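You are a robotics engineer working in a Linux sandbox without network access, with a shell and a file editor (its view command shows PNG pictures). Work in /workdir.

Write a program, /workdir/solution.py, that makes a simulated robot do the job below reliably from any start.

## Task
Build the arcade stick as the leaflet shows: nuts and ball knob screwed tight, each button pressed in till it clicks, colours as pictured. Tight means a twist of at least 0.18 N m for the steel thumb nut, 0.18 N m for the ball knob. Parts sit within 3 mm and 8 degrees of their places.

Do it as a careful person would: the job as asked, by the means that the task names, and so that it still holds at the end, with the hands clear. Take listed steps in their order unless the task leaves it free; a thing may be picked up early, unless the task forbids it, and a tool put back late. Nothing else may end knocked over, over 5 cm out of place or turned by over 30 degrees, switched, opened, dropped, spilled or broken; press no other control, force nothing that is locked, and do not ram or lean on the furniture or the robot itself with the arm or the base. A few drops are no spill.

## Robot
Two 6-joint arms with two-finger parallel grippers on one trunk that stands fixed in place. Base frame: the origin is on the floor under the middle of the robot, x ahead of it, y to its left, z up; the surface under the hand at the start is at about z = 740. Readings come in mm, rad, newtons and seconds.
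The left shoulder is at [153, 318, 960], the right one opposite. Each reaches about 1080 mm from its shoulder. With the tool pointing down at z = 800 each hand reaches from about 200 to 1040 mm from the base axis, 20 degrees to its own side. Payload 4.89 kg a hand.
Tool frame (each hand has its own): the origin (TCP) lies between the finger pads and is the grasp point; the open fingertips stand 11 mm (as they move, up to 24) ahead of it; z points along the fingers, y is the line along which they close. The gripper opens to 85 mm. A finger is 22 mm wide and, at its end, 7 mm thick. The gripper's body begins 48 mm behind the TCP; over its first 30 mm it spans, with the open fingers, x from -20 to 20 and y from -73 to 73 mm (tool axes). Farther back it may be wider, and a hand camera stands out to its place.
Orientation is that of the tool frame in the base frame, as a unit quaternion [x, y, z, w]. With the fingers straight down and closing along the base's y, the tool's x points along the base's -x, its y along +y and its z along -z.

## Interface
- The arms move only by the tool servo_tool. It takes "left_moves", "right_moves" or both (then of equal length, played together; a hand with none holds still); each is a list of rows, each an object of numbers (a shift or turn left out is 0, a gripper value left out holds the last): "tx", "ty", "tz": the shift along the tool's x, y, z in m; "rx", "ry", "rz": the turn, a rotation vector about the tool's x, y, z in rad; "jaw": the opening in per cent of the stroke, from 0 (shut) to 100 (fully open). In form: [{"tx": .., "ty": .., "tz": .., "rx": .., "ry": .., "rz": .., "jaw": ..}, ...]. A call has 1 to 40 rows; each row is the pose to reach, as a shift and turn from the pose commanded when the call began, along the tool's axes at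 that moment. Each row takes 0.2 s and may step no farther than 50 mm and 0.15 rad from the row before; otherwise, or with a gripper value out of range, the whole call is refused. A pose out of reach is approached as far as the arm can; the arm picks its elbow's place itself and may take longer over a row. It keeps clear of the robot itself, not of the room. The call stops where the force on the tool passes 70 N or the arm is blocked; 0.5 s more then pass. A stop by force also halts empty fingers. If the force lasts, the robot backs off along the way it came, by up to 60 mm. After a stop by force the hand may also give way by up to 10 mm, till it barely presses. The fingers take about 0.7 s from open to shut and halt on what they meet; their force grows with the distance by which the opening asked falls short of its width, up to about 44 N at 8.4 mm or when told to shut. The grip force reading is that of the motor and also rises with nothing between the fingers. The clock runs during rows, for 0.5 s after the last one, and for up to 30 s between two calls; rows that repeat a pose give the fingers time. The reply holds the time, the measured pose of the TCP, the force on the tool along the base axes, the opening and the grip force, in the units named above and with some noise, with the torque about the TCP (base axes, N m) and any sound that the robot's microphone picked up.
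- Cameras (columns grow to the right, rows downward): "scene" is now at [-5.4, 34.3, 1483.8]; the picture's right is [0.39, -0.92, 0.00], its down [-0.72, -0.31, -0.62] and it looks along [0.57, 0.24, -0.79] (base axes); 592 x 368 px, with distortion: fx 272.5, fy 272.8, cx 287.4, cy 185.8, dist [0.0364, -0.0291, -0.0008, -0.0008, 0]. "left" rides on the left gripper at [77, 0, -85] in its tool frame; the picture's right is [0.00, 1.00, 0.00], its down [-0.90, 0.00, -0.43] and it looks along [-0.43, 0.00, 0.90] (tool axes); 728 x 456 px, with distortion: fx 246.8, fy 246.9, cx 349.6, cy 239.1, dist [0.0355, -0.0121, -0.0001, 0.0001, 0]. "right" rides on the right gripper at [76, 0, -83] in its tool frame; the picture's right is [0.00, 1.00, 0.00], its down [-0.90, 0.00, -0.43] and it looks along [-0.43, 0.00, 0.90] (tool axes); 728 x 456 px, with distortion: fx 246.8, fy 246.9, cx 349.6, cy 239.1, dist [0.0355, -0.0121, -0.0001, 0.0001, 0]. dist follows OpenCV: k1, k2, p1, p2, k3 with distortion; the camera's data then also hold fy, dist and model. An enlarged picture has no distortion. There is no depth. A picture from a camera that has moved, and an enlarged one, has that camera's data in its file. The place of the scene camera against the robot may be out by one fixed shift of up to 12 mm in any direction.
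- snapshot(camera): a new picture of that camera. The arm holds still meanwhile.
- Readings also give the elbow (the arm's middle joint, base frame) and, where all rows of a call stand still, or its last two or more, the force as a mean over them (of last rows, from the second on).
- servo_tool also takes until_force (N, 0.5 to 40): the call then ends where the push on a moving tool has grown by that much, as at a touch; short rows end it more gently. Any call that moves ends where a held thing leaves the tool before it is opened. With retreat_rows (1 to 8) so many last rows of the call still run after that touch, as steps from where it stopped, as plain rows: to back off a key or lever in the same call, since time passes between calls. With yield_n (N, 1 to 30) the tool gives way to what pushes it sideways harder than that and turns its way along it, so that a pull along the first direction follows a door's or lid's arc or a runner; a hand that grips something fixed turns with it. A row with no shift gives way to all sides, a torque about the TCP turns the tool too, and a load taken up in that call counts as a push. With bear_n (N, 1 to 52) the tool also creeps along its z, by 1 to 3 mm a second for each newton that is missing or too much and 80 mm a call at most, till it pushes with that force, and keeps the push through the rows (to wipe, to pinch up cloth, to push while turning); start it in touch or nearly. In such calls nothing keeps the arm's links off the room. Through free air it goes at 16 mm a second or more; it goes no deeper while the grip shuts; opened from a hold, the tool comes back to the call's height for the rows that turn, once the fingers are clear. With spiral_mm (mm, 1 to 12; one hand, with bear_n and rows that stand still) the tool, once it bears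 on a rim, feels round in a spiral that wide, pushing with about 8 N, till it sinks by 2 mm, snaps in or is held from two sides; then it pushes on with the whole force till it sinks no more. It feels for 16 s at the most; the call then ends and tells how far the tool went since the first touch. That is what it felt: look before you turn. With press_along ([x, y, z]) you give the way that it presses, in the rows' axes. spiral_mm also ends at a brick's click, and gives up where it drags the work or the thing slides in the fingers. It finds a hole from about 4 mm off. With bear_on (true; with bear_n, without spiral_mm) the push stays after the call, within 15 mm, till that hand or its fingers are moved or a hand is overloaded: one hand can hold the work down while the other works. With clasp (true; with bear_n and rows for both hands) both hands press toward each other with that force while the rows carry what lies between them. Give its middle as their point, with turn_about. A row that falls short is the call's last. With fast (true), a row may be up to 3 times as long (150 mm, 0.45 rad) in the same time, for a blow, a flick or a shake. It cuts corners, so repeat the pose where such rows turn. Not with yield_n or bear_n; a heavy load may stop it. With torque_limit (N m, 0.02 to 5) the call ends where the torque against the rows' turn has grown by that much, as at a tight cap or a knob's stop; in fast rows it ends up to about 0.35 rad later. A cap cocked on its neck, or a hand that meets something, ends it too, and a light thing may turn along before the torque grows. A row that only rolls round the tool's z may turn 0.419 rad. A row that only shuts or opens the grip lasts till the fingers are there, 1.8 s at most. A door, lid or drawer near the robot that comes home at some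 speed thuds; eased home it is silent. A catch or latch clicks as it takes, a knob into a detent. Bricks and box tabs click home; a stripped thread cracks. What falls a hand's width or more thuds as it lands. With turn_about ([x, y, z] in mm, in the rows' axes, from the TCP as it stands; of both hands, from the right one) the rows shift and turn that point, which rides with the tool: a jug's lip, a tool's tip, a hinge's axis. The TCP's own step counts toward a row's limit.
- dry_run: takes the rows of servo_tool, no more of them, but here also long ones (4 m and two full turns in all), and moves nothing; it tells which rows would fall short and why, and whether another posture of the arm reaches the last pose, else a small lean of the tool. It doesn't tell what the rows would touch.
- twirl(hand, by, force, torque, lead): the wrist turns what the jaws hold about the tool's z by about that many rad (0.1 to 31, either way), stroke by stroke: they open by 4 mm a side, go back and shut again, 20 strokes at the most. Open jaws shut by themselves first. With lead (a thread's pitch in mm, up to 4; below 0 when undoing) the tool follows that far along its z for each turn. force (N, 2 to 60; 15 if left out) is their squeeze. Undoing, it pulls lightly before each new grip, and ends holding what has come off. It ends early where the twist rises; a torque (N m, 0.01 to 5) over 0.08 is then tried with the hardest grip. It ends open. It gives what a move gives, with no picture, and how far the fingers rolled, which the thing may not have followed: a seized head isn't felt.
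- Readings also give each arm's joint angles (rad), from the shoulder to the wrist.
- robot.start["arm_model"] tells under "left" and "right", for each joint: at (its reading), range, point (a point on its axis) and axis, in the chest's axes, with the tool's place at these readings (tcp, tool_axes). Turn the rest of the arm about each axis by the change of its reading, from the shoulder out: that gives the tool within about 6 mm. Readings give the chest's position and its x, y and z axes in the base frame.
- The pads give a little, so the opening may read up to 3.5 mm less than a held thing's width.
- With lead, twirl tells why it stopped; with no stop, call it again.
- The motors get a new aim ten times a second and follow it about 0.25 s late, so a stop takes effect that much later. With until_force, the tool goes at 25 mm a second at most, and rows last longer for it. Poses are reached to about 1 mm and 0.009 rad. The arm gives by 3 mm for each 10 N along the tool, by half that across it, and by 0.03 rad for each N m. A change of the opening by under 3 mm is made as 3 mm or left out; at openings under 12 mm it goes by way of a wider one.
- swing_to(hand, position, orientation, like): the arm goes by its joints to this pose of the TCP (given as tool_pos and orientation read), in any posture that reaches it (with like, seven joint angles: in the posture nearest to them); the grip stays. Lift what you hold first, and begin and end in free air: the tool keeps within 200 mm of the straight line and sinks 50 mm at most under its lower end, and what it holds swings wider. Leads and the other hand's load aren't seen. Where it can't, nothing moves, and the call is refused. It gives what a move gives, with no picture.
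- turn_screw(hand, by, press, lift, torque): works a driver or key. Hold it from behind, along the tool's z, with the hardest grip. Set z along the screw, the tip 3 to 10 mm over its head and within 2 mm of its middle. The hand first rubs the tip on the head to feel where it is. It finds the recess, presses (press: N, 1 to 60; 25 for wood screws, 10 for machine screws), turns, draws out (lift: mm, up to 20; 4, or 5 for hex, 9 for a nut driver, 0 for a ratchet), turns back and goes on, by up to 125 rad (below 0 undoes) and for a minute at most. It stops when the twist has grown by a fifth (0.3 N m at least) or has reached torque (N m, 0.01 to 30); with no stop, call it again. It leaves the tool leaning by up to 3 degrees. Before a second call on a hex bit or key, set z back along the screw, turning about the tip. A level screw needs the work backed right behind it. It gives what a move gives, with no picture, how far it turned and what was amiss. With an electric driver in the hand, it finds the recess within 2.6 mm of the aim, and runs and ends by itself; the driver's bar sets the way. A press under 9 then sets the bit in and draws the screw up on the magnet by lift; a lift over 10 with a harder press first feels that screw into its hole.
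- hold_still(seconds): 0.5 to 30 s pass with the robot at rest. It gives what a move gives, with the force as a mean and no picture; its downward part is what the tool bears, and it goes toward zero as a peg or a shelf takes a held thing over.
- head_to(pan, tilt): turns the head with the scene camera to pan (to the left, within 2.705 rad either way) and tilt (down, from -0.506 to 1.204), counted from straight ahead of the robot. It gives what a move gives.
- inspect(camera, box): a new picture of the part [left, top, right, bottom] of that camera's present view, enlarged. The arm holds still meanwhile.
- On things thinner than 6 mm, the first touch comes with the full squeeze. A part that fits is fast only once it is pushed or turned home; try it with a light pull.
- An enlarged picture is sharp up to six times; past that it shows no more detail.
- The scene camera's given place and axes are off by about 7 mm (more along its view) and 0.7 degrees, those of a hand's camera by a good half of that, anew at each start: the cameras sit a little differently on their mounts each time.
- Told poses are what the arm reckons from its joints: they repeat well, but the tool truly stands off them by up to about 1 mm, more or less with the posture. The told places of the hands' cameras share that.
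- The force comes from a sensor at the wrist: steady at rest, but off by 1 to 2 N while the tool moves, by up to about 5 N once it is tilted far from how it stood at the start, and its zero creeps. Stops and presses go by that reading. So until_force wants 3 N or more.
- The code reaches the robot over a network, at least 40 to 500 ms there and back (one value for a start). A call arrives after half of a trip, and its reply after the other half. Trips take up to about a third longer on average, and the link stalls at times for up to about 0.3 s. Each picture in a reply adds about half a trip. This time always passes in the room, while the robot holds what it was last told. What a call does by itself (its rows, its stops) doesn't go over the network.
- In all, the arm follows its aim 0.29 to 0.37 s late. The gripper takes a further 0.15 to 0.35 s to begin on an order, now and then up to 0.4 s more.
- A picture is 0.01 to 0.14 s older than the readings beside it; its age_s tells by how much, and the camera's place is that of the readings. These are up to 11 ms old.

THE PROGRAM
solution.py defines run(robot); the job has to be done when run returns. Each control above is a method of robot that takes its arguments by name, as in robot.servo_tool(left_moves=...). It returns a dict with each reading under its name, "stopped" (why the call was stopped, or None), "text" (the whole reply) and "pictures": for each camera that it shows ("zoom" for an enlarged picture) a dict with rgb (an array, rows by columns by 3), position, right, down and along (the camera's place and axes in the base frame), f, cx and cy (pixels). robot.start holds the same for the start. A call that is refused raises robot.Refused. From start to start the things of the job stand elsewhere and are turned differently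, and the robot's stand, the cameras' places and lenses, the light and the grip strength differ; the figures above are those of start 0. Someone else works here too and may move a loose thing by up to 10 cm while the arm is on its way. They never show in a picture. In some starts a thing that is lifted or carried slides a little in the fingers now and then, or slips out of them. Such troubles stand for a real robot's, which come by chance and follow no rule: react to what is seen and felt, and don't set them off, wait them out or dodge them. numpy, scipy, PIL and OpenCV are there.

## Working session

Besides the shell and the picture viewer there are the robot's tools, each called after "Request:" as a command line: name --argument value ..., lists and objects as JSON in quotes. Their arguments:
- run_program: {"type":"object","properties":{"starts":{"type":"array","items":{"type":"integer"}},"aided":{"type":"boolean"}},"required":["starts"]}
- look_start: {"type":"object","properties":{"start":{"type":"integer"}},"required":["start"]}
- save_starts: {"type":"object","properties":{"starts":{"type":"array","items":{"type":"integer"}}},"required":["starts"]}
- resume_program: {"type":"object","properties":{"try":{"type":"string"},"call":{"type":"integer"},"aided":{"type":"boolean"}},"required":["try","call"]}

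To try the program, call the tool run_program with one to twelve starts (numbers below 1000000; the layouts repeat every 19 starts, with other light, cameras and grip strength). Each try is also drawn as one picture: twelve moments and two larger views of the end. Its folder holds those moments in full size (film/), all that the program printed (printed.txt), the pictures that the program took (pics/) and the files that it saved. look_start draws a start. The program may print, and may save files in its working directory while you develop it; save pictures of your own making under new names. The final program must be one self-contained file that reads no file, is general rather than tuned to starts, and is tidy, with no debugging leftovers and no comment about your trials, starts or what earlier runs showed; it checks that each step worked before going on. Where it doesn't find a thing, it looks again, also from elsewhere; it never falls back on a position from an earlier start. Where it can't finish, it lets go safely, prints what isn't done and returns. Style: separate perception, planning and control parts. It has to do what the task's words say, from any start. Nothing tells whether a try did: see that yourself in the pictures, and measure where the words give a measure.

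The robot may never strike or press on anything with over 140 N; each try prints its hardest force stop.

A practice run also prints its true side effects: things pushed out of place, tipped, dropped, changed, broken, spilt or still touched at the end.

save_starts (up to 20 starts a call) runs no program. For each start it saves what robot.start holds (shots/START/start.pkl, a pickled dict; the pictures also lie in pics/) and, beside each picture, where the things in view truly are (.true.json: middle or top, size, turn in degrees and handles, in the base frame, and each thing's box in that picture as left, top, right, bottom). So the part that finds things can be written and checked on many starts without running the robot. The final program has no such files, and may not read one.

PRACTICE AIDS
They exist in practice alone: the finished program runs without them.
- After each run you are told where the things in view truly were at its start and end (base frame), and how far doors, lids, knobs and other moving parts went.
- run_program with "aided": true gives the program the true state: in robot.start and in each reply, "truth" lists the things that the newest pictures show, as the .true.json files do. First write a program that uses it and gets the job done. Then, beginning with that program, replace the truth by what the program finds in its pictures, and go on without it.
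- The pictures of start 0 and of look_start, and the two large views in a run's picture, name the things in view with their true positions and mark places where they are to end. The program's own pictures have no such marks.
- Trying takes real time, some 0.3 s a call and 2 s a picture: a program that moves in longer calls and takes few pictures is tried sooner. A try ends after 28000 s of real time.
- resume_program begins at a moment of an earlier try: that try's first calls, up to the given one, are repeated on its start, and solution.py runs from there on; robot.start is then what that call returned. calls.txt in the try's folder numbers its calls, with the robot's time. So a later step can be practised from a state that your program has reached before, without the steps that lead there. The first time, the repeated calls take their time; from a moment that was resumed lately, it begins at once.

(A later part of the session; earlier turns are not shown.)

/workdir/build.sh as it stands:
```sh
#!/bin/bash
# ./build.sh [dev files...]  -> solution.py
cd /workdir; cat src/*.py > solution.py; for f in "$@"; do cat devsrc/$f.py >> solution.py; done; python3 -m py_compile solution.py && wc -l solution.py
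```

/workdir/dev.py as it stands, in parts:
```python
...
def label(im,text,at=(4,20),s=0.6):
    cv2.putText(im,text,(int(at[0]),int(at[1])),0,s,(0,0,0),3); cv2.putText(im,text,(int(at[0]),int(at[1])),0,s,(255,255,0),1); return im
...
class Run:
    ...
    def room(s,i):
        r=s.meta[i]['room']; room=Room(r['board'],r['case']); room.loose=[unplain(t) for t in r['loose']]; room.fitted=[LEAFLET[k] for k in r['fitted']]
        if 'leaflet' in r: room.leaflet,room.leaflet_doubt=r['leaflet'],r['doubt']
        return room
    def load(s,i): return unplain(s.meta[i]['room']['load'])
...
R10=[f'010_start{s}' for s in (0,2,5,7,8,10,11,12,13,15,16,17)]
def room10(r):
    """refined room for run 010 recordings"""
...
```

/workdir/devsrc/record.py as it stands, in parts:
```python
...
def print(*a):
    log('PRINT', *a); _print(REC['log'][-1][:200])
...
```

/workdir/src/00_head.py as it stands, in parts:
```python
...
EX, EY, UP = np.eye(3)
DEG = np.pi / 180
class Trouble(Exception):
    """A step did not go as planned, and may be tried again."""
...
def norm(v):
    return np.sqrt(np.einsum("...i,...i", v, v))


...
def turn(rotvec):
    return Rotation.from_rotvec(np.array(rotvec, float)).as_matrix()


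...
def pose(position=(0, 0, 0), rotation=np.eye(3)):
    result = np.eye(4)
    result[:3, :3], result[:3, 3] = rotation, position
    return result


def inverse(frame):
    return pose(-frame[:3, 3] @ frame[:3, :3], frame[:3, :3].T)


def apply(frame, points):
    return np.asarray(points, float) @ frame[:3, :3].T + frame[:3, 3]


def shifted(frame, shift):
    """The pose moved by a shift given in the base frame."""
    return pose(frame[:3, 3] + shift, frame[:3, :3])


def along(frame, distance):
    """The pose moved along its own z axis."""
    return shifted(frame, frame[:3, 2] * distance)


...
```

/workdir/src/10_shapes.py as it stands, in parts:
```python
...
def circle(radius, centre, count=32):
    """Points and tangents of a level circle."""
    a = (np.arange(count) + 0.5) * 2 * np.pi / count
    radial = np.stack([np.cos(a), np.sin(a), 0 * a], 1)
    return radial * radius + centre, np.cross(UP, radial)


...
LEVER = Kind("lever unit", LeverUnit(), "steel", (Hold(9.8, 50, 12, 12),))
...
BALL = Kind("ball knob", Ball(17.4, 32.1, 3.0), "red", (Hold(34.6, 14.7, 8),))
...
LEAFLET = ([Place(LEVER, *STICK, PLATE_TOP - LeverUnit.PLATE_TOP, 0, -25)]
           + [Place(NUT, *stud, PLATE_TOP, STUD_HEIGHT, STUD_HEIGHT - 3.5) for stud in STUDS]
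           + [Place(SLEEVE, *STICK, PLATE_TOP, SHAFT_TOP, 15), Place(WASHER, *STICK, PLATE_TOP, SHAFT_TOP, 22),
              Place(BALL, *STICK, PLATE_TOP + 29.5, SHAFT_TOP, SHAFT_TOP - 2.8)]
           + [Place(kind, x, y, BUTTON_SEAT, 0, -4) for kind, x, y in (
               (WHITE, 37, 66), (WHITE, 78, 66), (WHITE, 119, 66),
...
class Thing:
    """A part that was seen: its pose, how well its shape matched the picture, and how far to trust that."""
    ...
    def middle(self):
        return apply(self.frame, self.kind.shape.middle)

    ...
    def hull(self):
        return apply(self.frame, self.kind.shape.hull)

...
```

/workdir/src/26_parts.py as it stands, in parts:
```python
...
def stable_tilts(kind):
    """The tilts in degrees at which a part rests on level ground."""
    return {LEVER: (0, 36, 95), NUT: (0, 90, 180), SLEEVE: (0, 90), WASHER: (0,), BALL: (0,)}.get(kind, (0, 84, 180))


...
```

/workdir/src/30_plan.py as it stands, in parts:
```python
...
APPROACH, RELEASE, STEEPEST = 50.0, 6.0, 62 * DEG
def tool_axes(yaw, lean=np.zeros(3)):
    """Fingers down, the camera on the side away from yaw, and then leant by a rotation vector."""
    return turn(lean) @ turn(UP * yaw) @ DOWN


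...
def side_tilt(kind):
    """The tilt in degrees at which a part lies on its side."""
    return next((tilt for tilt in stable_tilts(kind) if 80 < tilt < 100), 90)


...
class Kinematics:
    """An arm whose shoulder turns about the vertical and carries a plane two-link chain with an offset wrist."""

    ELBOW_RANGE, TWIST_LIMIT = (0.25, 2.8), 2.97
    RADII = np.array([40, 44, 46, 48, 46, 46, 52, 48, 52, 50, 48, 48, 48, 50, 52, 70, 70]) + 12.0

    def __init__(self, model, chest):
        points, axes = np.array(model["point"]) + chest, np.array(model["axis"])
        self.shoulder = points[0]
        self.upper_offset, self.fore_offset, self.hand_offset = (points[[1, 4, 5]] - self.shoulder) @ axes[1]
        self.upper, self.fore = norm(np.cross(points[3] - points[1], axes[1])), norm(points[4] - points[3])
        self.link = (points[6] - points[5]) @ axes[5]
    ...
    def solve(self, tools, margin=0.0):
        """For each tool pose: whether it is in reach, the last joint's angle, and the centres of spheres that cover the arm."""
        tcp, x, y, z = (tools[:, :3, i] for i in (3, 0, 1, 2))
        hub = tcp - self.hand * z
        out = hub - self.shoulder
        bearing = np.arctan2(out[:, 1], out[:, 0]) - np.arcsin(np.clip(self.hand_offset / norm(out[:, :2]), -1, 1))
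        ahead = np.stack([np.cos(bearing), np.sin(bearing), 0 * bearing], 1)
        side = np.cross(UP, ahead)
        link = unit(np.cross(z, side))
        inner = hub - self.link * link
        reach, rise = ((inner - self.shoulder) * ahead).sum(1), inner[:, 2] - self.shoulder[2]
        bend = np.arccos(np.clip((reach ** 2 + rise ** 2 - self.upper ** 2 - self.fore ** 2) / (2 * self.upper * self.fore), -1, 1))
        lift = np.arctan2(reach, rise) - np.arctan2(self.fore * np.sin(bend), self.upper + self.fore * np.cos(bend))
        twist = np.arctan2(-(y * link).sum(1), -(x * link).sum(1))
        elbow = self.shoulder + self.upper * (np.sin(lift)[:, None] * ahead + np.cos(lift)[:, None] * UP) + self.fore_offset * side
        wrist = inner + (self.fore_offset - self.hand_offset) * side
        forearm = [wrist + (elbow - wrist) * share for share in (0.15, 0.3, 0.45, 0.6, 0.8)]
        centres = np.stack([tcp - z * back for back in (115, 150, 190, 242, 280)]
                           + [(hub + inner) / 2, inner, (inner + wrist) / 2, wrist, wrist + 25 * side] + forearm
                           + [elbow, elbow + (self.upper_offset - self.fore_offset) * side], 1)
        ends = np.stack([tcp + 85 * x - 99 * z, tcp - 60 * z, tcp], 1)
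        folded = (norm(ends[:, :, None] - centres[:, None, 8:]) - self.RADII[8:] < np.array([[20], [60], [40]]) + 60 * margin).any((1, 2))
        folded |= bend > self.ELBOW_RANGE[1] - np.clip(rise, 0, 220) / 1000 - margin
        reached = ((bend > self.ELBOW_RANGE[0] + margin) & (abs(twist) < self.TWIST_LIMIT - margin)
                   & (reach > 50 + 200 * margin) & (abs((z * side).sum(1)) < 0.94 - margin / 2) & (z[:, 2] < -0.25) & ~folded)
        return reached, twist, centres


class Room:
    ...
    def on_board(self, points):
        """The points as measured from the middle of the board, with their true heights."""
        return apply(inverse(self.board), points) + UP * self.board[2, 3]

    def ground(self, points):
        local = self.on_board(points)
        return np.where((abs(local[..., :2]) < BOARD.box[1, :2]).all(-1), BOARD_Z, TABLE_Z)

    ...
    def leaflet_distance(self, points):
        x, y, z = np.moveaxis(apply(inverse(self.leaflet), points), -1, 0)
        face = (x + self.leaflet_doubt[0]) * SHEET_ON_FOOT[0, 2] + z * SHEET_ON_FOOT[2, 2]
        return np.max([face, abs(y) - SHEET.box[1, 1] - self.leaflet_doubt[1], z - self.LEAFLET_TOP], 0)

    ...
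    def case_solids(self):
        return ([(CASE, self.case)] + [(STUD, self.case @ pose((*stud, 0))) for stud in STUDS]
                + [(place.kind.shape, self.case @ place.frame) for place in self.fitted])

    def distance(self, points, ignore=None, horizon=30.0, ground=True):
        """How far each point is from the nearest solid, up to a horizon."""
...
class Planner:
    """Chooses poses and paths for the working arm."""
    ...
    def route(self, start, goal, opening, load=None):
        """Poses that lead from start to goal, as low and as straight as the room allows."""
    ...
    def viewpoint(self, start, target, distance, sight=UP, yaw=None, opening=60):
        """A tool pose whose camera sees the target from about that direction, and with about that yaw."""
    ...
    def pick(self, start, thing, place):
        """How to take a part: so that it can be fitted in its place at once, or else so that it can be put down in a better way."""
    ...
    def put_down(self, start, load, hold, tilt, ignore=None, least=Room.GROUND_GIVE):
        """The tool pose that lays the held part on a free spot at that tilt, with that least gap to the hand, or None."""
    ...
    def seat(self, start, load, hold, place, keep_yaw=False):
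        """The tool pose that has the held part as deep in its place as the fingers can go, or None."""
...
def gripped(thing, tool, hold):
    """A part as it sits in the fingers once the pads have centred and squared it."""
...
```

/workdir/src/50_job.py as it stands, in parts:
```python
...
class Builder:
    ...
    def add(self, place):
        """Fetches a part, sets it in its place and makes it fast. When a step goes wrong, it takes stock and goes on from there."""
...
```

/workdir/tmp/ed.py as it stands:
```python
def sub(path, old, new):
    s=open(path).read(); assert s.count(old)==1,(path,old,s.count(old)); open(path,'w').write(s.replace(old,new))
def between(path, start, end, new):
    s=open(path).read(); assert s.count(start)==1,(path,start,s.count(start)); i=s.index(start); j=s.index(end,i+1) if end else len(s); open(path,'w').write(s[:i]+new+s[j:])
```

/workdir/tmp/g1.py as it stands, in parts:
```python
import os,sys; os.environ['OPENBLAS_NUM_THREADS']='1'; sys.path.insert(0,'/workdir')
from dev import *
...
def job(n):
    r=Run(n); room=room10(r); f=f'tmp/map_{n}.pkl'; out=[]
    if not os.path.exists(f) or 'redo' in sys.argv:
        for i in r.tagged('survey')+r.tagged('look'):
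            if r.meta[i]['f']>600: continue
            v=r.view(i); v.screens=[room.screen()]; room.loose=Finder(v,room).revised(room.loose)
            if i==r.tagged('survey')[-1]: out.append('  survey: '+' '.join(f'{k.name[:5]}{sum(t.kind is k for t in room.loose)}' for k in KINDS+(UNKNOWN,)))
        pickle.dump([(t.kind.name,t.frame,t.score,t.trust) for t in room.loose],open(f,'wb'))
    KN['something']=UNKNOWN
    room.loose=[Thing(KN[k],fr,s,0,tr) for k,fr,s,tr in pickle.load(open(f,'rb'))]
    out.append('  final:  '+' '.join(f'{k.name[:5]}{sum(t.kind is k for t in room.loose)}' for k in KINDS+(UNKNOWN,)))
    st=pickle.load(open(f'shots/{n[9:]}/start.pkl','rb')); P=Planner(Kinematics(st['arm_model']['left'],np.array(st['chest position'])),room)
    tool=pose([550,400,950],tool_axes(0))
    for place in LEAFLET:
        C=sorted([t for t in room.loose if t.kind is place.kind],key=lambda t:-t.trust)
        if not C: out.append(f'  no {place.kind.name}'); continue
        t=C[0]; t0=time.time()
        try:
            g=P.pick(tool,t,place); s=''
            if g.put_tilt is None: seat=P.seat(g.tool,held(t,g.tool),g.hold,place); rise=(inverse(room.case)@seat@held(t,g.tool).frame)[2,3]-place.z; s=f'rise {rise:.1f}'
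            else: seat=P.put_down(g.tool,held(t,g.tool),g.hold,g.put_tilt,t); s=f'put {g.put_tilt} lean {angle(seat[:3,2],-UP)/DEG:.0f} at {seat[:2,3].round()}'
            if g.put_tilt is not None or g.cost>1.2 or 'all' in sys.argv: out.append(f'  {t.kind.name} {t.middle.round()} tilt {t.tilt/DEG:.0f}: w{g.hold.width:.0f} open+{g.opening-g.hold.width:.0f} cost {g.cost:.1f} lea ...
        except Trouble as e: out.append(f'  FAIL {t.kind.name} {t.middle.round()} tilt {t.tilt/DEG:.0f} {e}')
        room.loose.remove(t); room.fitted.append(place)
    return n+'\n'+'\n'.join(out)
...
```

```bash
cd /workdir; cat > tmp/t.py <<'EOF'
exec(open('/workdir/dev.py').read())
st=pickle.load(open(f'shots/0/start.pkl','rb')); print(st['arm_model']['left']['range'])
K=Kinematics(st['arm_model']['left'],np.array(st['chest position']))
import collections
rows=[]
for n in sorted(glob.glob('runs/01[012]_start*')):
    try: rec=pickle.load(open(n+'/rec.pkl','rb'))
    except Exception: continue
    seen=set()
    for name,kw,r in rec['calls'][:1500]:
        if 'left_joint angles' not in r: continue
        j=r['left_joint angles']; p=r['left_tool_pos']
        short=[l for l in r['text'].splitlines() if 'short' in l or 'reach' in l or 'itself' in l]
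        key=tuple(np.round(np.array(p)/15))
        if j[3]>2.45 and key not in seen: seen.add(key); rows.append((j[3],n[5:],np.round(p),np.round(j,2),(r['stopped'] or '')[:70],' '.join(short)[:150]))
rows.sort(key=lambda r:-r[0])
for r in rows[:45]: print(*r[1:])
print(len(rows))
for r in rows[45:]:
    if r[5]: print(*r[1:])
EOF
python3 tmp/t.py | cut -c1-330
```

```text
[[-2.96706, 2.96706], [-1.65806, 1.95477], [0.0, 0.0], [0.03491, 2.86234], [-1.15192, 4.76475], [-2.96706, 2.96706], [-3.05433, 3.05433]]
012_start8 [170. 122. 850.] [1.12 0.04 0.   2.78 3.21 2.01 1.25]  left hand out of reach, approached as far as the arm can: row 4 (row 4: the arm would meet the robot's body; short by 4.0 mm and 0.017 rad)
010_start5 [432. 306. 919.] [-0.3  -0.32  0.    2.75  2.94  1.22 -0.56]  
010_start2 [408. 460. 821.] [-0.22  0.28  0.    2.74  3.46  1.99 -2.93]  
012_start9 [193. 155. 892.] [ 0.3  -0.67  0.    2.73  2.16  1.24 -0.8 ]  
012_start9 [244. 486. 879.] [-0.74 -0.7   0.    2.72  2.03  1.82 -0.68]  
012_start9 [241. 354. 875.] [ 0.09 -0.6   0.    2.72  2.09  1.93 -0.3 ]  
012_start9 [179. 644. 884.] [-1.44 -0.56  0.    2.72  2.33  1.76 -0.19]  
012_start9 [244. 397. 848.] [ 0.03 -0.34  0.    2.72  2.19  2.07 -0.29]  
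012_start8 [240. 324. 870.] [ 0.09 -0.62  0.    2.72  2.08  1.8  -0.48]  
012_start9 [255. 444. 867.] [-0.54 -0.62  0.    2.72  2.04  1.79 -1.06]  
012_start9 [209. 320. 870.] [ 0.28 -0.6   0.    2.72  2.02  1.9  -0.23]  
012_start8 [264. 350. 871.] [-0.06 -0.59  0.    2.72  2.14  1.79 -0.67]  
012_start9 [156. 576. 878.] [-1.35 -0.66  0.    2.71  2.    1.88 -0.2 ]  
012_start9 [217. 602. 882.] [-1.21 -0.58  0.    2.71  2.25  1.78 -0.62]  
012_start9 [237. 408. 857.] [-0.19 -0.48  0.    2.71  2.05  1.95 -0.56]  
012_start8 [262. 510. 880.] [-1.06 -0.74  0.    2.71  1.98  1.57 -0.8 ]  
012_start9 [223. 324. 875.] [ 0.01 -0.72  0.    2.71  1.93  1.73 -0.26]  left hand out of reach, approached as far as the arm can: row 3 (row 3: the arm would meet the robot's body; short by 4.0 mm and 0.017 rad)
012_start9 [201. 324. 844.] [ 0.49 -0.32  0.    2.71  2.1   2.07 -0.36]  
012_start8 [275. 366. 881.] [-0.41 -0.74  0.    2.71  1.97  1.57 -2.03]  
012_start8 [247. 304. 881.] [-0.1  -0.75  0.    2.71  1.96  1.57 -0.68]  
012_start9 [226. 568. 880.] [-1.37 -0.73  0.    2.71  1.98  1.57 -0.6 ]  
012_start9 [203. 548. 868.] [-1.18 -0.62  0.    2.71  2.    1.78 -1.58]  
012_start8 [222. 569. 881.] [-1.39 -0.74  0.    2.7   1.97  1.57 -2.44]  
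012_start8 [238. 550. 881.] [-1.28 -0.74  0.    2.7   1.96  1.57 -1.28]  
012_start8 [258. 524. 880.] [-1.12 -0.72  0.    2.7   1.99  1.57 -1.18]  
012_start8 [248. 539. 881.] [-1.21 -0.74  0.    2.7   1.97  1.57 -1.3 ]  
012_start9 [175. 338. 861.] [ 0.16 -0.6   0.    2.7   1.81  1.87 -0.28]  
012_start8 [282. 447. 881.] [-0.76 -0.72  0.    2.7   1.98  1.57 -0.82]  
012_start8 [277. 477. 880.] [-0.9  -0.72  0.    2.7   1.99  1.57 -0.99]  
012_start8 [234. 564. 880.] [-1.33 -0.71  0.    2.7   2.    1.57 -1.42]  
012_start9 [222. 319. 867.] [ 0.28 -0.53  0.    2.7   2.07  1.91 -0.7 ]  
012_start9 [151. 100. 890.] [ 0.64 -0.46  0.    2.7   2.46  1.29 -1.49]  
012_start8 [280. 403. 882.] [-0.57 -0.73  0.    2.7   1.96  1.57 -0.62]  
012_start8 [283. 380. 881.] [-0.45 -0.71  0.    2.7   2.    1.57 -0.38]  
012_start8 [251. 304. 882.] [-0.1  -0.73  0.    2.7   1.98  1.57 -0.84]  
012_start9 [267. 338. 882.] [-0.27 -0.73  0.    2.7   1.98  1.57 -0.66]  
012_start8 [273. 500. 880.] [-0.99 -0.7   0.    2.7   2.    1.57 -1.04]  
012_start8 [269. 339. 881.] [-0.27 -0.72  0.    2.7   1.98  1.57 -0.88]  
012_start9 [155. 104. 894.] [ 0.62 -0.48  0.    2.7   2.43  1.29 -0.98]  
012_start8 [284. 389. 880.] [-0.5  -0.7   0.    2.7   2.    1.57 -2.12]  
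012_start2 [449. 527. 818.] [-0.76  0.16  0.    2.7   3.22  1.33 -0.04]  
012_start8 [246. 538. 885.] [-1.22 -0.75  0.    2.7   1.95  1.57 -0.7 ]  
012_start8 [208. 595. 880.] [-1.5  -0.68  0.    2.7   2.    1.57 -0.38]  
012_start8 [244. 282. 881.] [ 0.02 -0.68  0.    2.69  2.01  1.57  0.02]  
012_start8 [209. 583. 888.] [-1.48 -0.76  0.    2.69  1.94  1.57 -1.48]  
482
012_start9 [145. 274. 870.] [ 0.62 -0.59  0.    2.68  1.88  1.84  0.31]  left hand out of reach, approached as far as the arm can: row 7 (row 7: the arm would meet the robot's body; short by 19.0 mm and 0.035 rad)
012_start9 [243. 453. 879.] [-0.93 -0.75  0.    2.68  1.75  1.6  -0.93]  left hand out of reach, approached as far as the arm can: row 3 (row 3: the arm would meet the robot's body; short by 21.0 mm and 0.052 rad)
012_start9 [238. 316. 876.] [-0.34 -0.71  0.    2.67  1.76  1.47 -0.75]  left hand out of reach, approached as far as the arm can: row 1 (row 1: the arm would meet the robot's body; short by 11.0 mm and 0.0 rad)
012_start8 [135.  78. 826.] [1.39 0.32 0.   2.67 3.32 2.22 1.18]  left hand out of reach, approached as far as the arm can: row 14 (row 14: the arm would meet the robot's body; short by 9.0 mm and 0.105 rad)
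012_start9 [237. 448. 877.] [-0.94 -0.72  0.    2.67  1.72  1.6  -0.82]  left hand out of reach, approached as far as the arm can: row 1 (row 1: the arm would meet the robot's body; short by 4.0 mm and 0.0 rad)
012_start9 [196. 308. 858.] [-0.1  -0.57  0.    2.67  1.76  1.61 -0.54]  left hand out of reach, approached as far as the arm can: row 3 (row 3: the arm would meet the robot's body; short by 16.0 mm and 0.087 rad)
012_start8 [255. 357. 870.] [-0.47 -0.64  0.    2.67  1.82  1.53 -0.53]  left hand out of reach, approached as far as the arm can: row 2 (row 2: the arm would meet the robot's body; short by 11.0 mm and 0.017 rad)
012_start9 [247. 374. 880.] [-0.53 -0.72  0.    2.67  1.76  1.57 -1.06]  left hand out of reach, approached as far as the arm can: row 3 (row 3: the arm would meet the robot's body; short by 17.0 mm and 0.07 rad)
012_start9 [209. 495. 857.] [-1.39 -0.55  0.    2.66  1.68  1.57 -0.72]  left hand out of reach, approached as far as the arm can: row 4 (row 4: the arm would meet the robot's body; short by 4.0 mm and 0.017 rad)
012_start8 [238. 362. 881.] [-0.54 -0.75  0.    2.66  1.69  1.54 -0.76]  left hand out of reach, approached as far as the arm can: row 3 (row 3: the arm would meet the robot's body; short by 8.0 mm and 0.017 rad)
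012_start9 [106. 568. 831.] [-2.25 -0.28  0.    2.66  1.74  1.59 -0.56]  left hand out of reach, approached as far as the arm can: row 4 (row 4: the arm would meet the robot's body; short by 10.0 mm and 0.035 rad)
012_start8 [225. 521. 871.] [-1.23 -0.62  0.    2.66  1.83  1.62 -0.27]  left hand out of reach, approached as far as the arm can: row 1 (row 1: the arm would meet the robot's body; short by 12.0 mm and 0.035 rad)
012_start8 [203. 563. 874.] [-1.53 -0.64  0.    2.66  1.82  1.56 -0.41]  left hand out of reach, approached as far as the arm can: row 2 (row 2: the arm would meet the robot's body; short by 7.0 mm and 0.017 rad)
012_start9 [132. 592. 857.] [-2.22 -0.47  0.    2.65  1.65  1.46 -0.92]  left hand out of reach, approached as far as the arm can: row 3 (row 3: the arm would meet the robot's body; short by 11.0 mm and 0.07 rad)
012_start9 [289. 398. 866.] [-0.8  -0.54  0.    2.65  1.82  1.38 -0.48]  left hand out of reach, approached as far as the arm can: row 2 (row 2: the arm would meet the robot's body; short by 16.0 mm and 0.087 rad)
012_start9 [258. 358. 878.] [-0.5  -0.65  0.    2.65  1.78  1.51 -0.52]  left hand out of reach, approached as far as the arm can: row 2 (row 2: the arm would meet the robot's body; short by 6.0 mm and 0.0 rad)
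012_start9 [237. 518. 885.] [-1.31 -0.7   0.    2.65  1.74  1.52 -1.19]  left hand out of reach, approached as far as the arm can: row 3 (row 3: the arm would meet the robot's body; short by 6.0 mm and 0.017 rad)
012_start9 [114. 611. 882.] [-2.24 -0.7   0.    2.64  1.65  1.46 -0.96]  left hand out of reach, approached as far as the arm can: row 1 (row 1: the arm would meet the robot's body; short by 12.0 mm and 0.0 rad)
012_start9 [125. 616. 863.] [-2.27 -0.5   0.    2.64  1.68  1.4  -0.83]  left hand out of reach, approached as far as the arm can: row 10 (row 10: the arm would meet the robot's body; short by 5.0 mm and 0.017 rad)
012_start9 [222. 400. 858.] [-0.46 -0.46  0.    2.64  1.8   1.75  0.05]  left hand out of reach, approached as far as the arm can: row 14 (row 14: the arm would meet the robot's body; short by 43.0 mm and 0.052 rad)
012_start9 [224. 396. 860.] [-0.45 -0.47  0.    2.64  1.79  1.74  0.04]  left hand out of reach, approached as far as the arm can: row 1 (row 1: the arm would meet the robot's body; short by 17.0 mm and 0.07 rad)
012_start9 [175. 539. 885.] [-1.67 -0.69  0.    2.63  1.59  1.6  -2.69]  left hand out of reach, approached as far as the arm can: row 5 (row 5: the arm would meet the robot's body; short by 7.0 mm and 0.0 rad)
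012_start9 [209. 349. 866.] [-0.27 -0.5   0.    2.62  1.71  1.68 -1.39]  left hand out of reach, approached as far as the arm can: row 16 (row 16: the arm would meet the robot's body; short by 32.0 mm and 0.052 rad)
012_start9 [249. 490. 866.] [-1.3  -0.49  0.    2.62  1.69  1.45 -1.25]  left hand out of reach, approached as far as the arm can: row 4 (row 4: the arm would meet the robot's body; short by 13.0 mm and 0.035 rad)
012_start9 [286. 378. 894.] [-0.76 -0.67  0.    2.62  1.68  1.35 -1.9 ]  left hand out of reach, approached as far as the arm can: row 1 (row 1: the arm would meet the robot's body; short by 10.0 mm and 0.035 rad)
012_start9 [201. 542. 882.] [-1.53 -0.59  0.    2.61  1.67  1.56 -2.11]  left hand out of reach, approached as far as the arm can: row 5 (row 5: the arm would meet the robot's body; short by 27.0 mm and 0.07 rad)
012_start9 [204. 539. 882.] [-1.52 -0.6   0.    2.61  1.66  1.56 -2.13]  left hand out of reach, approached as far as the arm can: row 1 (row 1: the arm would meet the robot's body; short by 17.0 mm and 0.087 rad)
012_start9 [242. 274. 898.] [-0.3  -0.63  0.    2.6   1.64  1.32 -1.57]  left hand out of reach, approached as far as the arm can: row 15 (row 15: the arm would meet the robot's body; short by 33.0 mm and 0.0 rad)
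012_start8 [266. 439. 921.] [-0.95 -0.85  0.    2.59  1.61  1.48 -0.52]  left hand out of reach, approached as far as the arm can: row 4 (row 4: the arm would meet the robot's body; short by 12.0 mm and 0.07 rad)
012_start9 [222. 530. 889.] [-1.43 -0.59  0.    2.59  1.65  1.52 -2.1 ]  left hand out of reach, approached as far as the arm can: row 5 (row 5: the arm would meet the robot's body; short by 20.0 mm and 0.07 rad)
012_start8 [110. 174. 838.] [1.44 0.09 0.   2.49 2.1  2.24 1.49]  left hand out of reach, approached as far as the arm can: row 12 (row 12: the arm would meet the robot's body; short by 26.0 mm and 0.0 rad)
```

```bash
cd /workdir; cat > tmp/t.py <<'EOF'
exec(open('/workdir/dev.py').read())
rows=[]
for n in sorted(glob.glob('runs/01[012]_start*')):
    try: rec=pickle.load(open(n+'/rec.pkl','rb'))
    except Exception: continue
    seen=set()
    for name,kw,r in rec['calls'][:1500]:
        if 'left_joint angles' not in r: continue
        j=r['left_joint angles']; p=r['left_tool_pos']
        short='robot\'s body' in r['text'] or 'itself' in r['text']
        reach=425*np.sin(j[1])+392*np.sin(j[1]+j[3]); rise=425*np.cos(j[1])+392*np.cos(j[1]+j[3])
        if reach<330 and (short or p[0]>200): rows.append((reach,rise,short,j[4]-j[1]-j[3],p[0]))
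im=np.full((600,800,3),255,'u1')
for k in range(-100,400,50):
    cv2.line(im,(int(200+2*k),0),(int(200+2*k),600),(220,220,220)); cv2.line(im,(0,int(500-1.3*k)),(800,int(500-1.3*k)),(220,220,220)); label(im,str(k),(200+2*k,595),0.4); label(im,str(k),(0,500-1.3*k),0.4)
for reach,rise,short,lean,x in sorted(rows,key=lambda r:r[2]): cv2.circle(im,(int(200+2*reach),int(500-1.3*rise)),3,(0,0,255) if short and x>200 else (0,160,255) if short else (0,150,0),-1)
for b in (2.86,2.8,2.7,2.6):
    r=np.sqrt(425**2+392**2+2*425*392*np.cos(b)); cv2.ellipse(im,(200,500),(int(2*r),int(1.3*r)),0,0,360,(255,0,0),1)
cv2.imwrite('tmp/a.png',im)
EOF
python3 tmp/t.py
```

```text
(no output)
```

View /workdir/tmp/a.png

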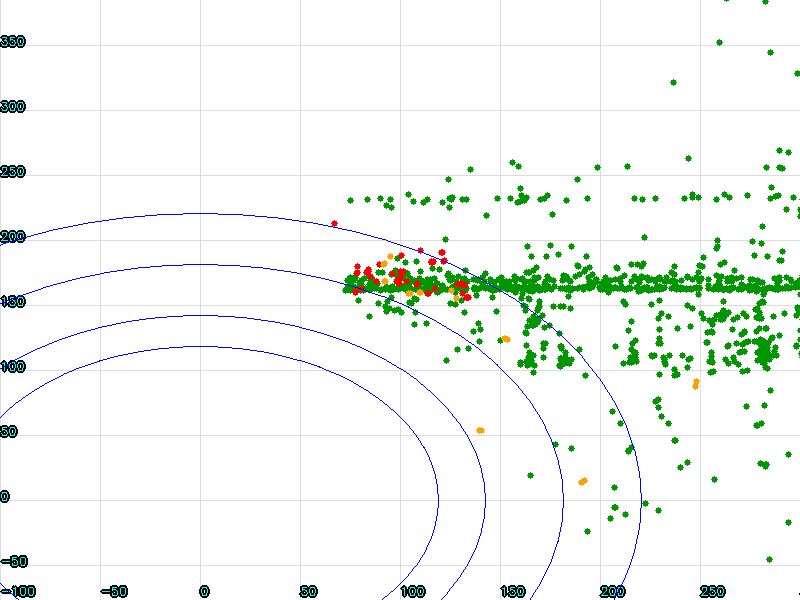

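```bash
cd /workdir; cat > tmp/t.py <<'EOF'
exec(open('/workdir/dev.py').read())
rows=[]
sh=np.array([60,420,960.])
for n in sorted(glob.glob('runs/01[012]_start*')):
    try: rec=pickle.load(open(n+'/rec.pkl','rb'))
    except Exception: continue
    for name,kw,r in rec['calls'][:1500]:
        if 'left_joint angles' not in r: continue
        p=np.array(r['left_tool_pos']); R=Rotation.from_quat(r['left_orientation']).as_matrix(); x,y,z=R.T
        short='robot\'s body' in r['text'] or 'itself' in r['text']
        ends=np.array([p+85*x-99*z,p-60*z,p,p-242*z])
        rows.append((*norm((ends-sh)[:,:2]),short,*p))
rows=np.array(rows); S=rows[rows[:,4]>0]; print(S[np.argsort(-S[:,3])].round()[:22]); G=rows[rows[:,4]==0]; print(G[np.argsort(G[:,0])].round()[:8]); print(G[np.argsort(G[:,3])].round()[:8])
EOF
python3 tmp/t.py
```

```text
[[279. 273. 251. 363.   1. 110. 174. 833.]
 [279. 273. 251. 363.   1. 110. 174. 833.]
 [279. 273. 251. 363.   1. 110. 174. 833.]
 [279. 273. 251. 363.   1. 110. 174. 838.]
 [328. 335. 350. 317.   1. 135.  78. 826.]
 [327. 334. 349. 316.   1. 135.  79. 826.]
 [327. 334. 349. 315.   1. 135.  79. 826.]
 [327. 334. 349. 315.   1. 135.  79. 825.]
 [124. 179. 155. 269.   1. 106. 568. 831.]
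 [124. 179. 155. 269.   1. 106. 568. 831.]
 [124. 179. 155. 269.   1. 106. 568. 831.]
 [124. 179. 155. 269.   1. 106. 568. 831.]
 [124. 179. 155. 269.   1. 106. 568. 831.]
 [124. 179. 155. 269.   1. 106. 568. 831.]
 [124. 179. 155. 269.   1. 106. 568. 831.]
 [124. 179. 155. 269.   1. 106. 568. 831.]
 [124. 179. 155. 269.   1. 106. 568. 831.]
 [124. 179. 155. 269.   1. 106. 568. 831.]
 [124. 179. 155. 269.   1. 106. 568. 831.]
 [124. 179. 155. 269.   1. 106. 568. 831.]
 [124. 179. 155. 269.   1. 106. 568. 831.]
 [124. 179. 155. 269.   1. 106. 568. 831.]]
[[104. 164. 141. 235.   0. 175. 338. 861.]
 [119. 180. 158. 253.   0. 193. 335. 851.]
 [120. 197. 188. 229.   0. 248. 414. 868.]
 [121. 192. 180. 236.   0. 209. 320. 870.]
 [121. 193. 183. 229.   0. 156. 576. 878.]
 [123. 197. 185. 235.   0. 236. 364. 938.]
 [123. 201. 196. 224.   0. 244. 486. 879.]
 [124. 201. 193. 235.   0. 241. 354. 875.]]
[[250. 220. 221. 218.   0. 279. 448. 880.]
 [174. 220. 221. 219.   0. 209. 583. 888.]
 [135. 220. 220. 220.   0. 247. 304. 881.]
 [136. 220. 220. 220.   0. 220. 269. 888.]
 [137. 221. 221. 220.   0. 200. 592. 888.]
 [222. 222. 222. 220.   0. 275. 366. 881.]
 [159. 221. 221. 221.   0. 207. 585. 890.]
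 [180. 220. 220. 221.   0. 224. 273. 889.]]
```

```bash
cd /workdir; cat >> tmp/t.py <<'EOF'
print(); S=np.unique(S.round(),axis=0); S=S[S[:,5]>140]; print(S[np.argsort(-S[:,:4].min(1))][:25]); print(S[np.argsort(-S[:,2])][:10])
EOF
python3 tmp/t.py | tail -36
```

```text
[[308. 301. 318. 269.   1. 170. 122. 850.]
 [307. 300. 317. 268.   1. 170. 122. 850.]
 [201. 229. 230. 238.   1. 286. 378. 894.]
 [216. 208. 196. 253.   1. 222. 530. 889.]
 [204. 208. 194. 254.   1. 213. 540. 883.]
 [203. 208. 194. 254.   1. 213. 540. 882.]
 [212. 201. 187. 249.   1. 204. 539. 882.]
 [212. 201. 187. 249.   1. 201. 542. 882.]
 [212. 201. 187. 250.   1. 201. 542. 881.]
 [177. 232. 233. 245.   1. 242. 274. 898.]
 [177. 233. 233. 245.   1. 242. 274. 898.]
 [233. 181. 166. 232.   1. 175. 539. 885.]
 [161. 225. 225. 225.   1. 285. 425. 881.]
 [158. 188. 165. 259.   1. 209. 349. 866.]
 [158. 187. 165. 258.   1. 209. 350. 866.]
 [157. 233. 230. 252.   1. 289. 398. 866.]
 [155. 217. 212. 234.   1. 156. 609. 877.]
 [153. 187. 169. 243.   1. 146. 274. 870.]
 [153. 187. 169. 243.   1. 145. 274. 870.]
 [150. 212. 201. 260.   1. 249. 490. 866.]
 [150. 212. 201. 259.   1. 249. 490. 866.]
 [147. 189. 165. 261.   1. 224. 396. 860.]
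 [147. 188. 163. 263.   1. 222. 399. 858.]
 [147. 188. 164. 263.   1. 222. 400. 858.]
 [147. 189. 166. 261.   1. 224. 396. 860.]]
[[308. 301. 318. 269.   1. 170. 122. 850.]
 [307. 300. 317. 268.   1. 170. 122. 850.]
 [177. 233. 233. 245.   1. 242. 274. 898.]
 [177. 232. 233. 245.   1. 242. 274. 898.]
 [157. 233. 230. 252.   1. 289. 398. 866.]
 [201. 229. 230. 238.   1. 286. 378. 894.]
 [161. 225. 225. 225.   1. 285. 425. 881.]
 [155. 217. 212. 234.   1. 156. 609. 877.]
 [138. 215. 208. 239.   1. 258. 358. 878.]
 [129. 210. 207. 227.   1. 238. 316. 876.]]
```

```bash
cd /workdir; cat > tmp/e1.py <<'EOF'
import sys; sys.path.insert(0,'/workdir/tmp')
from ed import *
sub('src/30_plan.py','''        folded |= bend > self.ELBOW_RANGE[1] - np.clip(rise, 0, 220) / 1000 - margin
''','''        folded |= (bend > self.ELBOW_RANGE[1] - margin) | (norm((tcp - self.shoulder)[:, :2]) < 245 + 100 * margin)
''')
sub('src/30_plan.py','(0.25, 2.8), 2.97','(0.25, 2.83), 2.97')
EOF
python3 tmp/e1.py; timeout 550 python3 tmp/g1.py 0 5 7 2>&1 | tail -30
cat > tmp/g2.py <<'EOF'
"""plannability of synthetic poses: follow the chain of re-grips till the part can be seated"""
import os,sys; os.environ['OPENBLAS_NUM_THREADS']='1'; sys.path.insert(0,'/workdir')
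from dev import *
from multiprocessing import Pool
from collections import Counter
def lay(kind,tilt,xy,room,rng,z=None):
    R=turn(UP*rng.uniform(0,7))@turn(EY*tilt*DEG)@turn(UP*(rng.choice([0,np.pi/2]) if kind is LEVER else 0))
    s=kind.shape; fr=pose(np.append(xy,800)-R@s.middle,R); H=apply(fr,s.hull)
    if z is None:
        lift=(room.ground(H)-H[:,2]).max()
    else: lift=z-H[:,2].min()
    return Thing(kind,shifted(fr,UP*lift),1,1,1)
def job(a):
    n,seed=a; rng=np.random.default_rng(seed); r=Run(n); room=room10(r)
    st=pickle.load(open(f'shots/{n[9:]}/start.pkl','rb')); P=Planner(Kinematics(st['arm_model']['left'],np.array(st['chest position'])),room)
    out=[]
    for place in [LEAFLET[i] for i in (0,1,3,4,5,6,9)]:
        kind=place.kind; room.fitted=LEAFLET[:LEAFLET.index(place)]
        tilt=rng.choice(stable_tilts(kind) if kind is not BALL else (0,40,90,150,180))
        while True:
            mode=rng.choice(MODES)
            if mode=='mat': q=rng.uniform([-330,-520],[300,500])
            elif mode=='edge':
                w=kind.shape.radius+rng.uniform(0,5); q=np.array([rng.choice([-1,1])*(148.5+w),rng.uniform(-390,390)]) if rng.random()<0.6 else np.array([rng.uniform(-140,140),rng.choice([-1,1])*(398.7+w)])
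            if mode=='panel':
                xy=apply(room.case,[*rng.uniform([-130,-75],[130,75]),0]); t=lay(kind,tilt,xy[:2],room,rng,xy[2]+0.5)
                if min(sh.distance(apply(inverse(fr),t.hull)).min() for sh,fr in room.case_solids()[1:])>0: break
                continue
            xy=apply(room.board,[*q,0])[:2]; t=lay(kind,tilt,xy,room,rng)
            if room.distance(t.hull,ground=False).min()>1 and np.ptp(room.ground(t.hull))==0 and room.leaflet_distance(t.hull).min()>1: break
        first=f'{n[9:]} {mode} {kind.name} t{tilt} at {room.on_board(t.middle)[:2].round()} ({t.middle[:2].round()})'; chain=[]; tool=pose([550,400,950],tool_axes(0)); t0=time.time(); ok=False
        for step in range(5):
            room.loose=[t]
            try:
                tool=P.viewpoint(tool,t.middle,220)
                g=P.pick(tool,t,place); P.route(tool,along(g.tool,-APPROACH),g.opening)
                load=gripped(t,g.tool,g.hold); up=shifted(g.tool,UP*max(803-t.hull[:,2].min(),25)); room.loose=[]
                if not P.kinematics.solve(up[None])[0][0]: raise Trouble('lift out of reach')
                if g.put_tilt is None:
                    s=P.seat(up,load,g.hold,place); s=shifted(s,UP*(place.entry+35-place.z)); P.route(up,s,g.hold.width,load); ok=True; break
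                d=P.put_down(up,load,g.hold,g.put_tilt)
                if d is None: raise Trouble('no put')
                P.route(up,shifted(d,45*UP),g.hold.width,load); chain.append(f'{g.put_tilt}/w{g.hold.width:.0f}')
                nt={15:0,104:side_tilt(kind)}.get(g.put_tilt,g.put_tilt); t=lay(kind,nt,apply(d@load.frame,kind.shape.middle)[:2],room,rng); tool=along(d,-50)
            except Trouble as e: chain.append(str(e)[-45:]); break
        out.append((ok,mode,kind.name,tilt,f'{first}: {chain} {time.time()-t0:.0f}s',len(chain)))
    return out
MODES=sys.argv[1].split(','); N=int(sys.argv[2])
with Pool(2) as p: R=[x for o in p.map(job,[(R10[i%12],i+int(sys.argv[3]) if len(sys.argv)>3 else i) for i in range(N)],1) for x in o]
for x in sorted(R,key=lambda x:x[1:4]):
    if not x[0] or x[5]>2: print('ok ' if x[0] else 'BAD',x[4])
print(Counter((x[1],x[0]) for x in R))
EOF
time timeout 500 python3 tmp/g2.py mat,edge,panel 24
```

```text
010_start0
  final:  lever1 thumb2 shaft1 dust 1 ball 1 white3 blue 2 red b2 yello2 green2 somet0
  white button [463.  15. 753.] tilt 84: w23 open+4 cost 4.6 lean 45 put 15 lean 25 at [403. -48.] 1.4s
  blue button [457.  58. 755.] tilt 84: w33 open+16 cost 1.8 lean 34 put 15 lean 35 at [415.  57.] 1.3s
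010_start5
  final:  lever1 thumb2 shaft1 dust 1 ball 1 white3 blue 2 red b2 yello2 green2 somet0
010_start7
  final:  lever1 thumb2 shaft1 dust 1 ball 1 white3 blue 2 red b2 yello2 green2 somet0
  red button [430.  67. 754.] tilt 180: w29 open+16 cost 1.9 lean 40 put 104 lean 36 at [366.  41.] 1.2s
  blue button [495. -40. 755.] tilt 84: w33 open+16 cost 1.8 lean 34 put 15 lean 36 at [442. -38.] 1.1s
BAD 12 edge ball knob t150 at [-171.  115.] ([620. 460.]): ['ll knob lies where the fingers cannot take it'] 0s
BAD 12 edge dust washer t0 at [ 172. -387.] ([963. -41.]): [' washer lies where the fingers cannot take it'] 0s
BAD 17 edge dust washer t0 at [-172.   33.] ([517. 426.]): ['there is no place to look from'] 0s
BAD 13 edge lever unit t95 at [ 216. -333.] ([956.  10.]): ['er unit lies where the fingers cannot take it'] 0s
BAD 8 mat lever unit t36 at [ 208. -475.] ([ 998. -131.]): ['er unit lies where the fingers cannot take it'] 0s
BAD 16 mat lever unit t95 at [ 197. -468.] ([ 986. -175.]): ['er unit lies where the fingers cannot take it'] 0s
ok  13 panel thumb nut t180 at [-12.   9.] ([728. 352.]): ['180/w26', '104/w26', '15/w26'] 9s
Counter({(np.str_('panel'), True): 71, (np.str_('edge'), True): 46, (np.str_('mat'), True): 45, (np.str_('edge'), False): 4, (np.str_('mat'), False): 2})
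real	1m16.700s
user	2m23.405s
sys	0m4.541s
```

```bash
cd /workdir; ./build.sh record; rm -rf tmp/src_ctx5; cp -r src tmp/src_ctx5; (timeout 1500 python3 tmp/p2.py look > tmp/p2_look.txt 2>&1; timeout 1500 python3 tmp/p2.py survey > tmp/p2_survey.txt 2>&1; timeout 900 python3 tmp/s1.py > tmp/s1.txt 2>&1) > /dev/null 2>&1 & sleep 150; cat tmp/p2_look.txt
```

```text
2165 solution.py
{'time': 131, 'views': 287, 'n': 248, 'ok': 247, 'false': 1, 'miss': 1}
```

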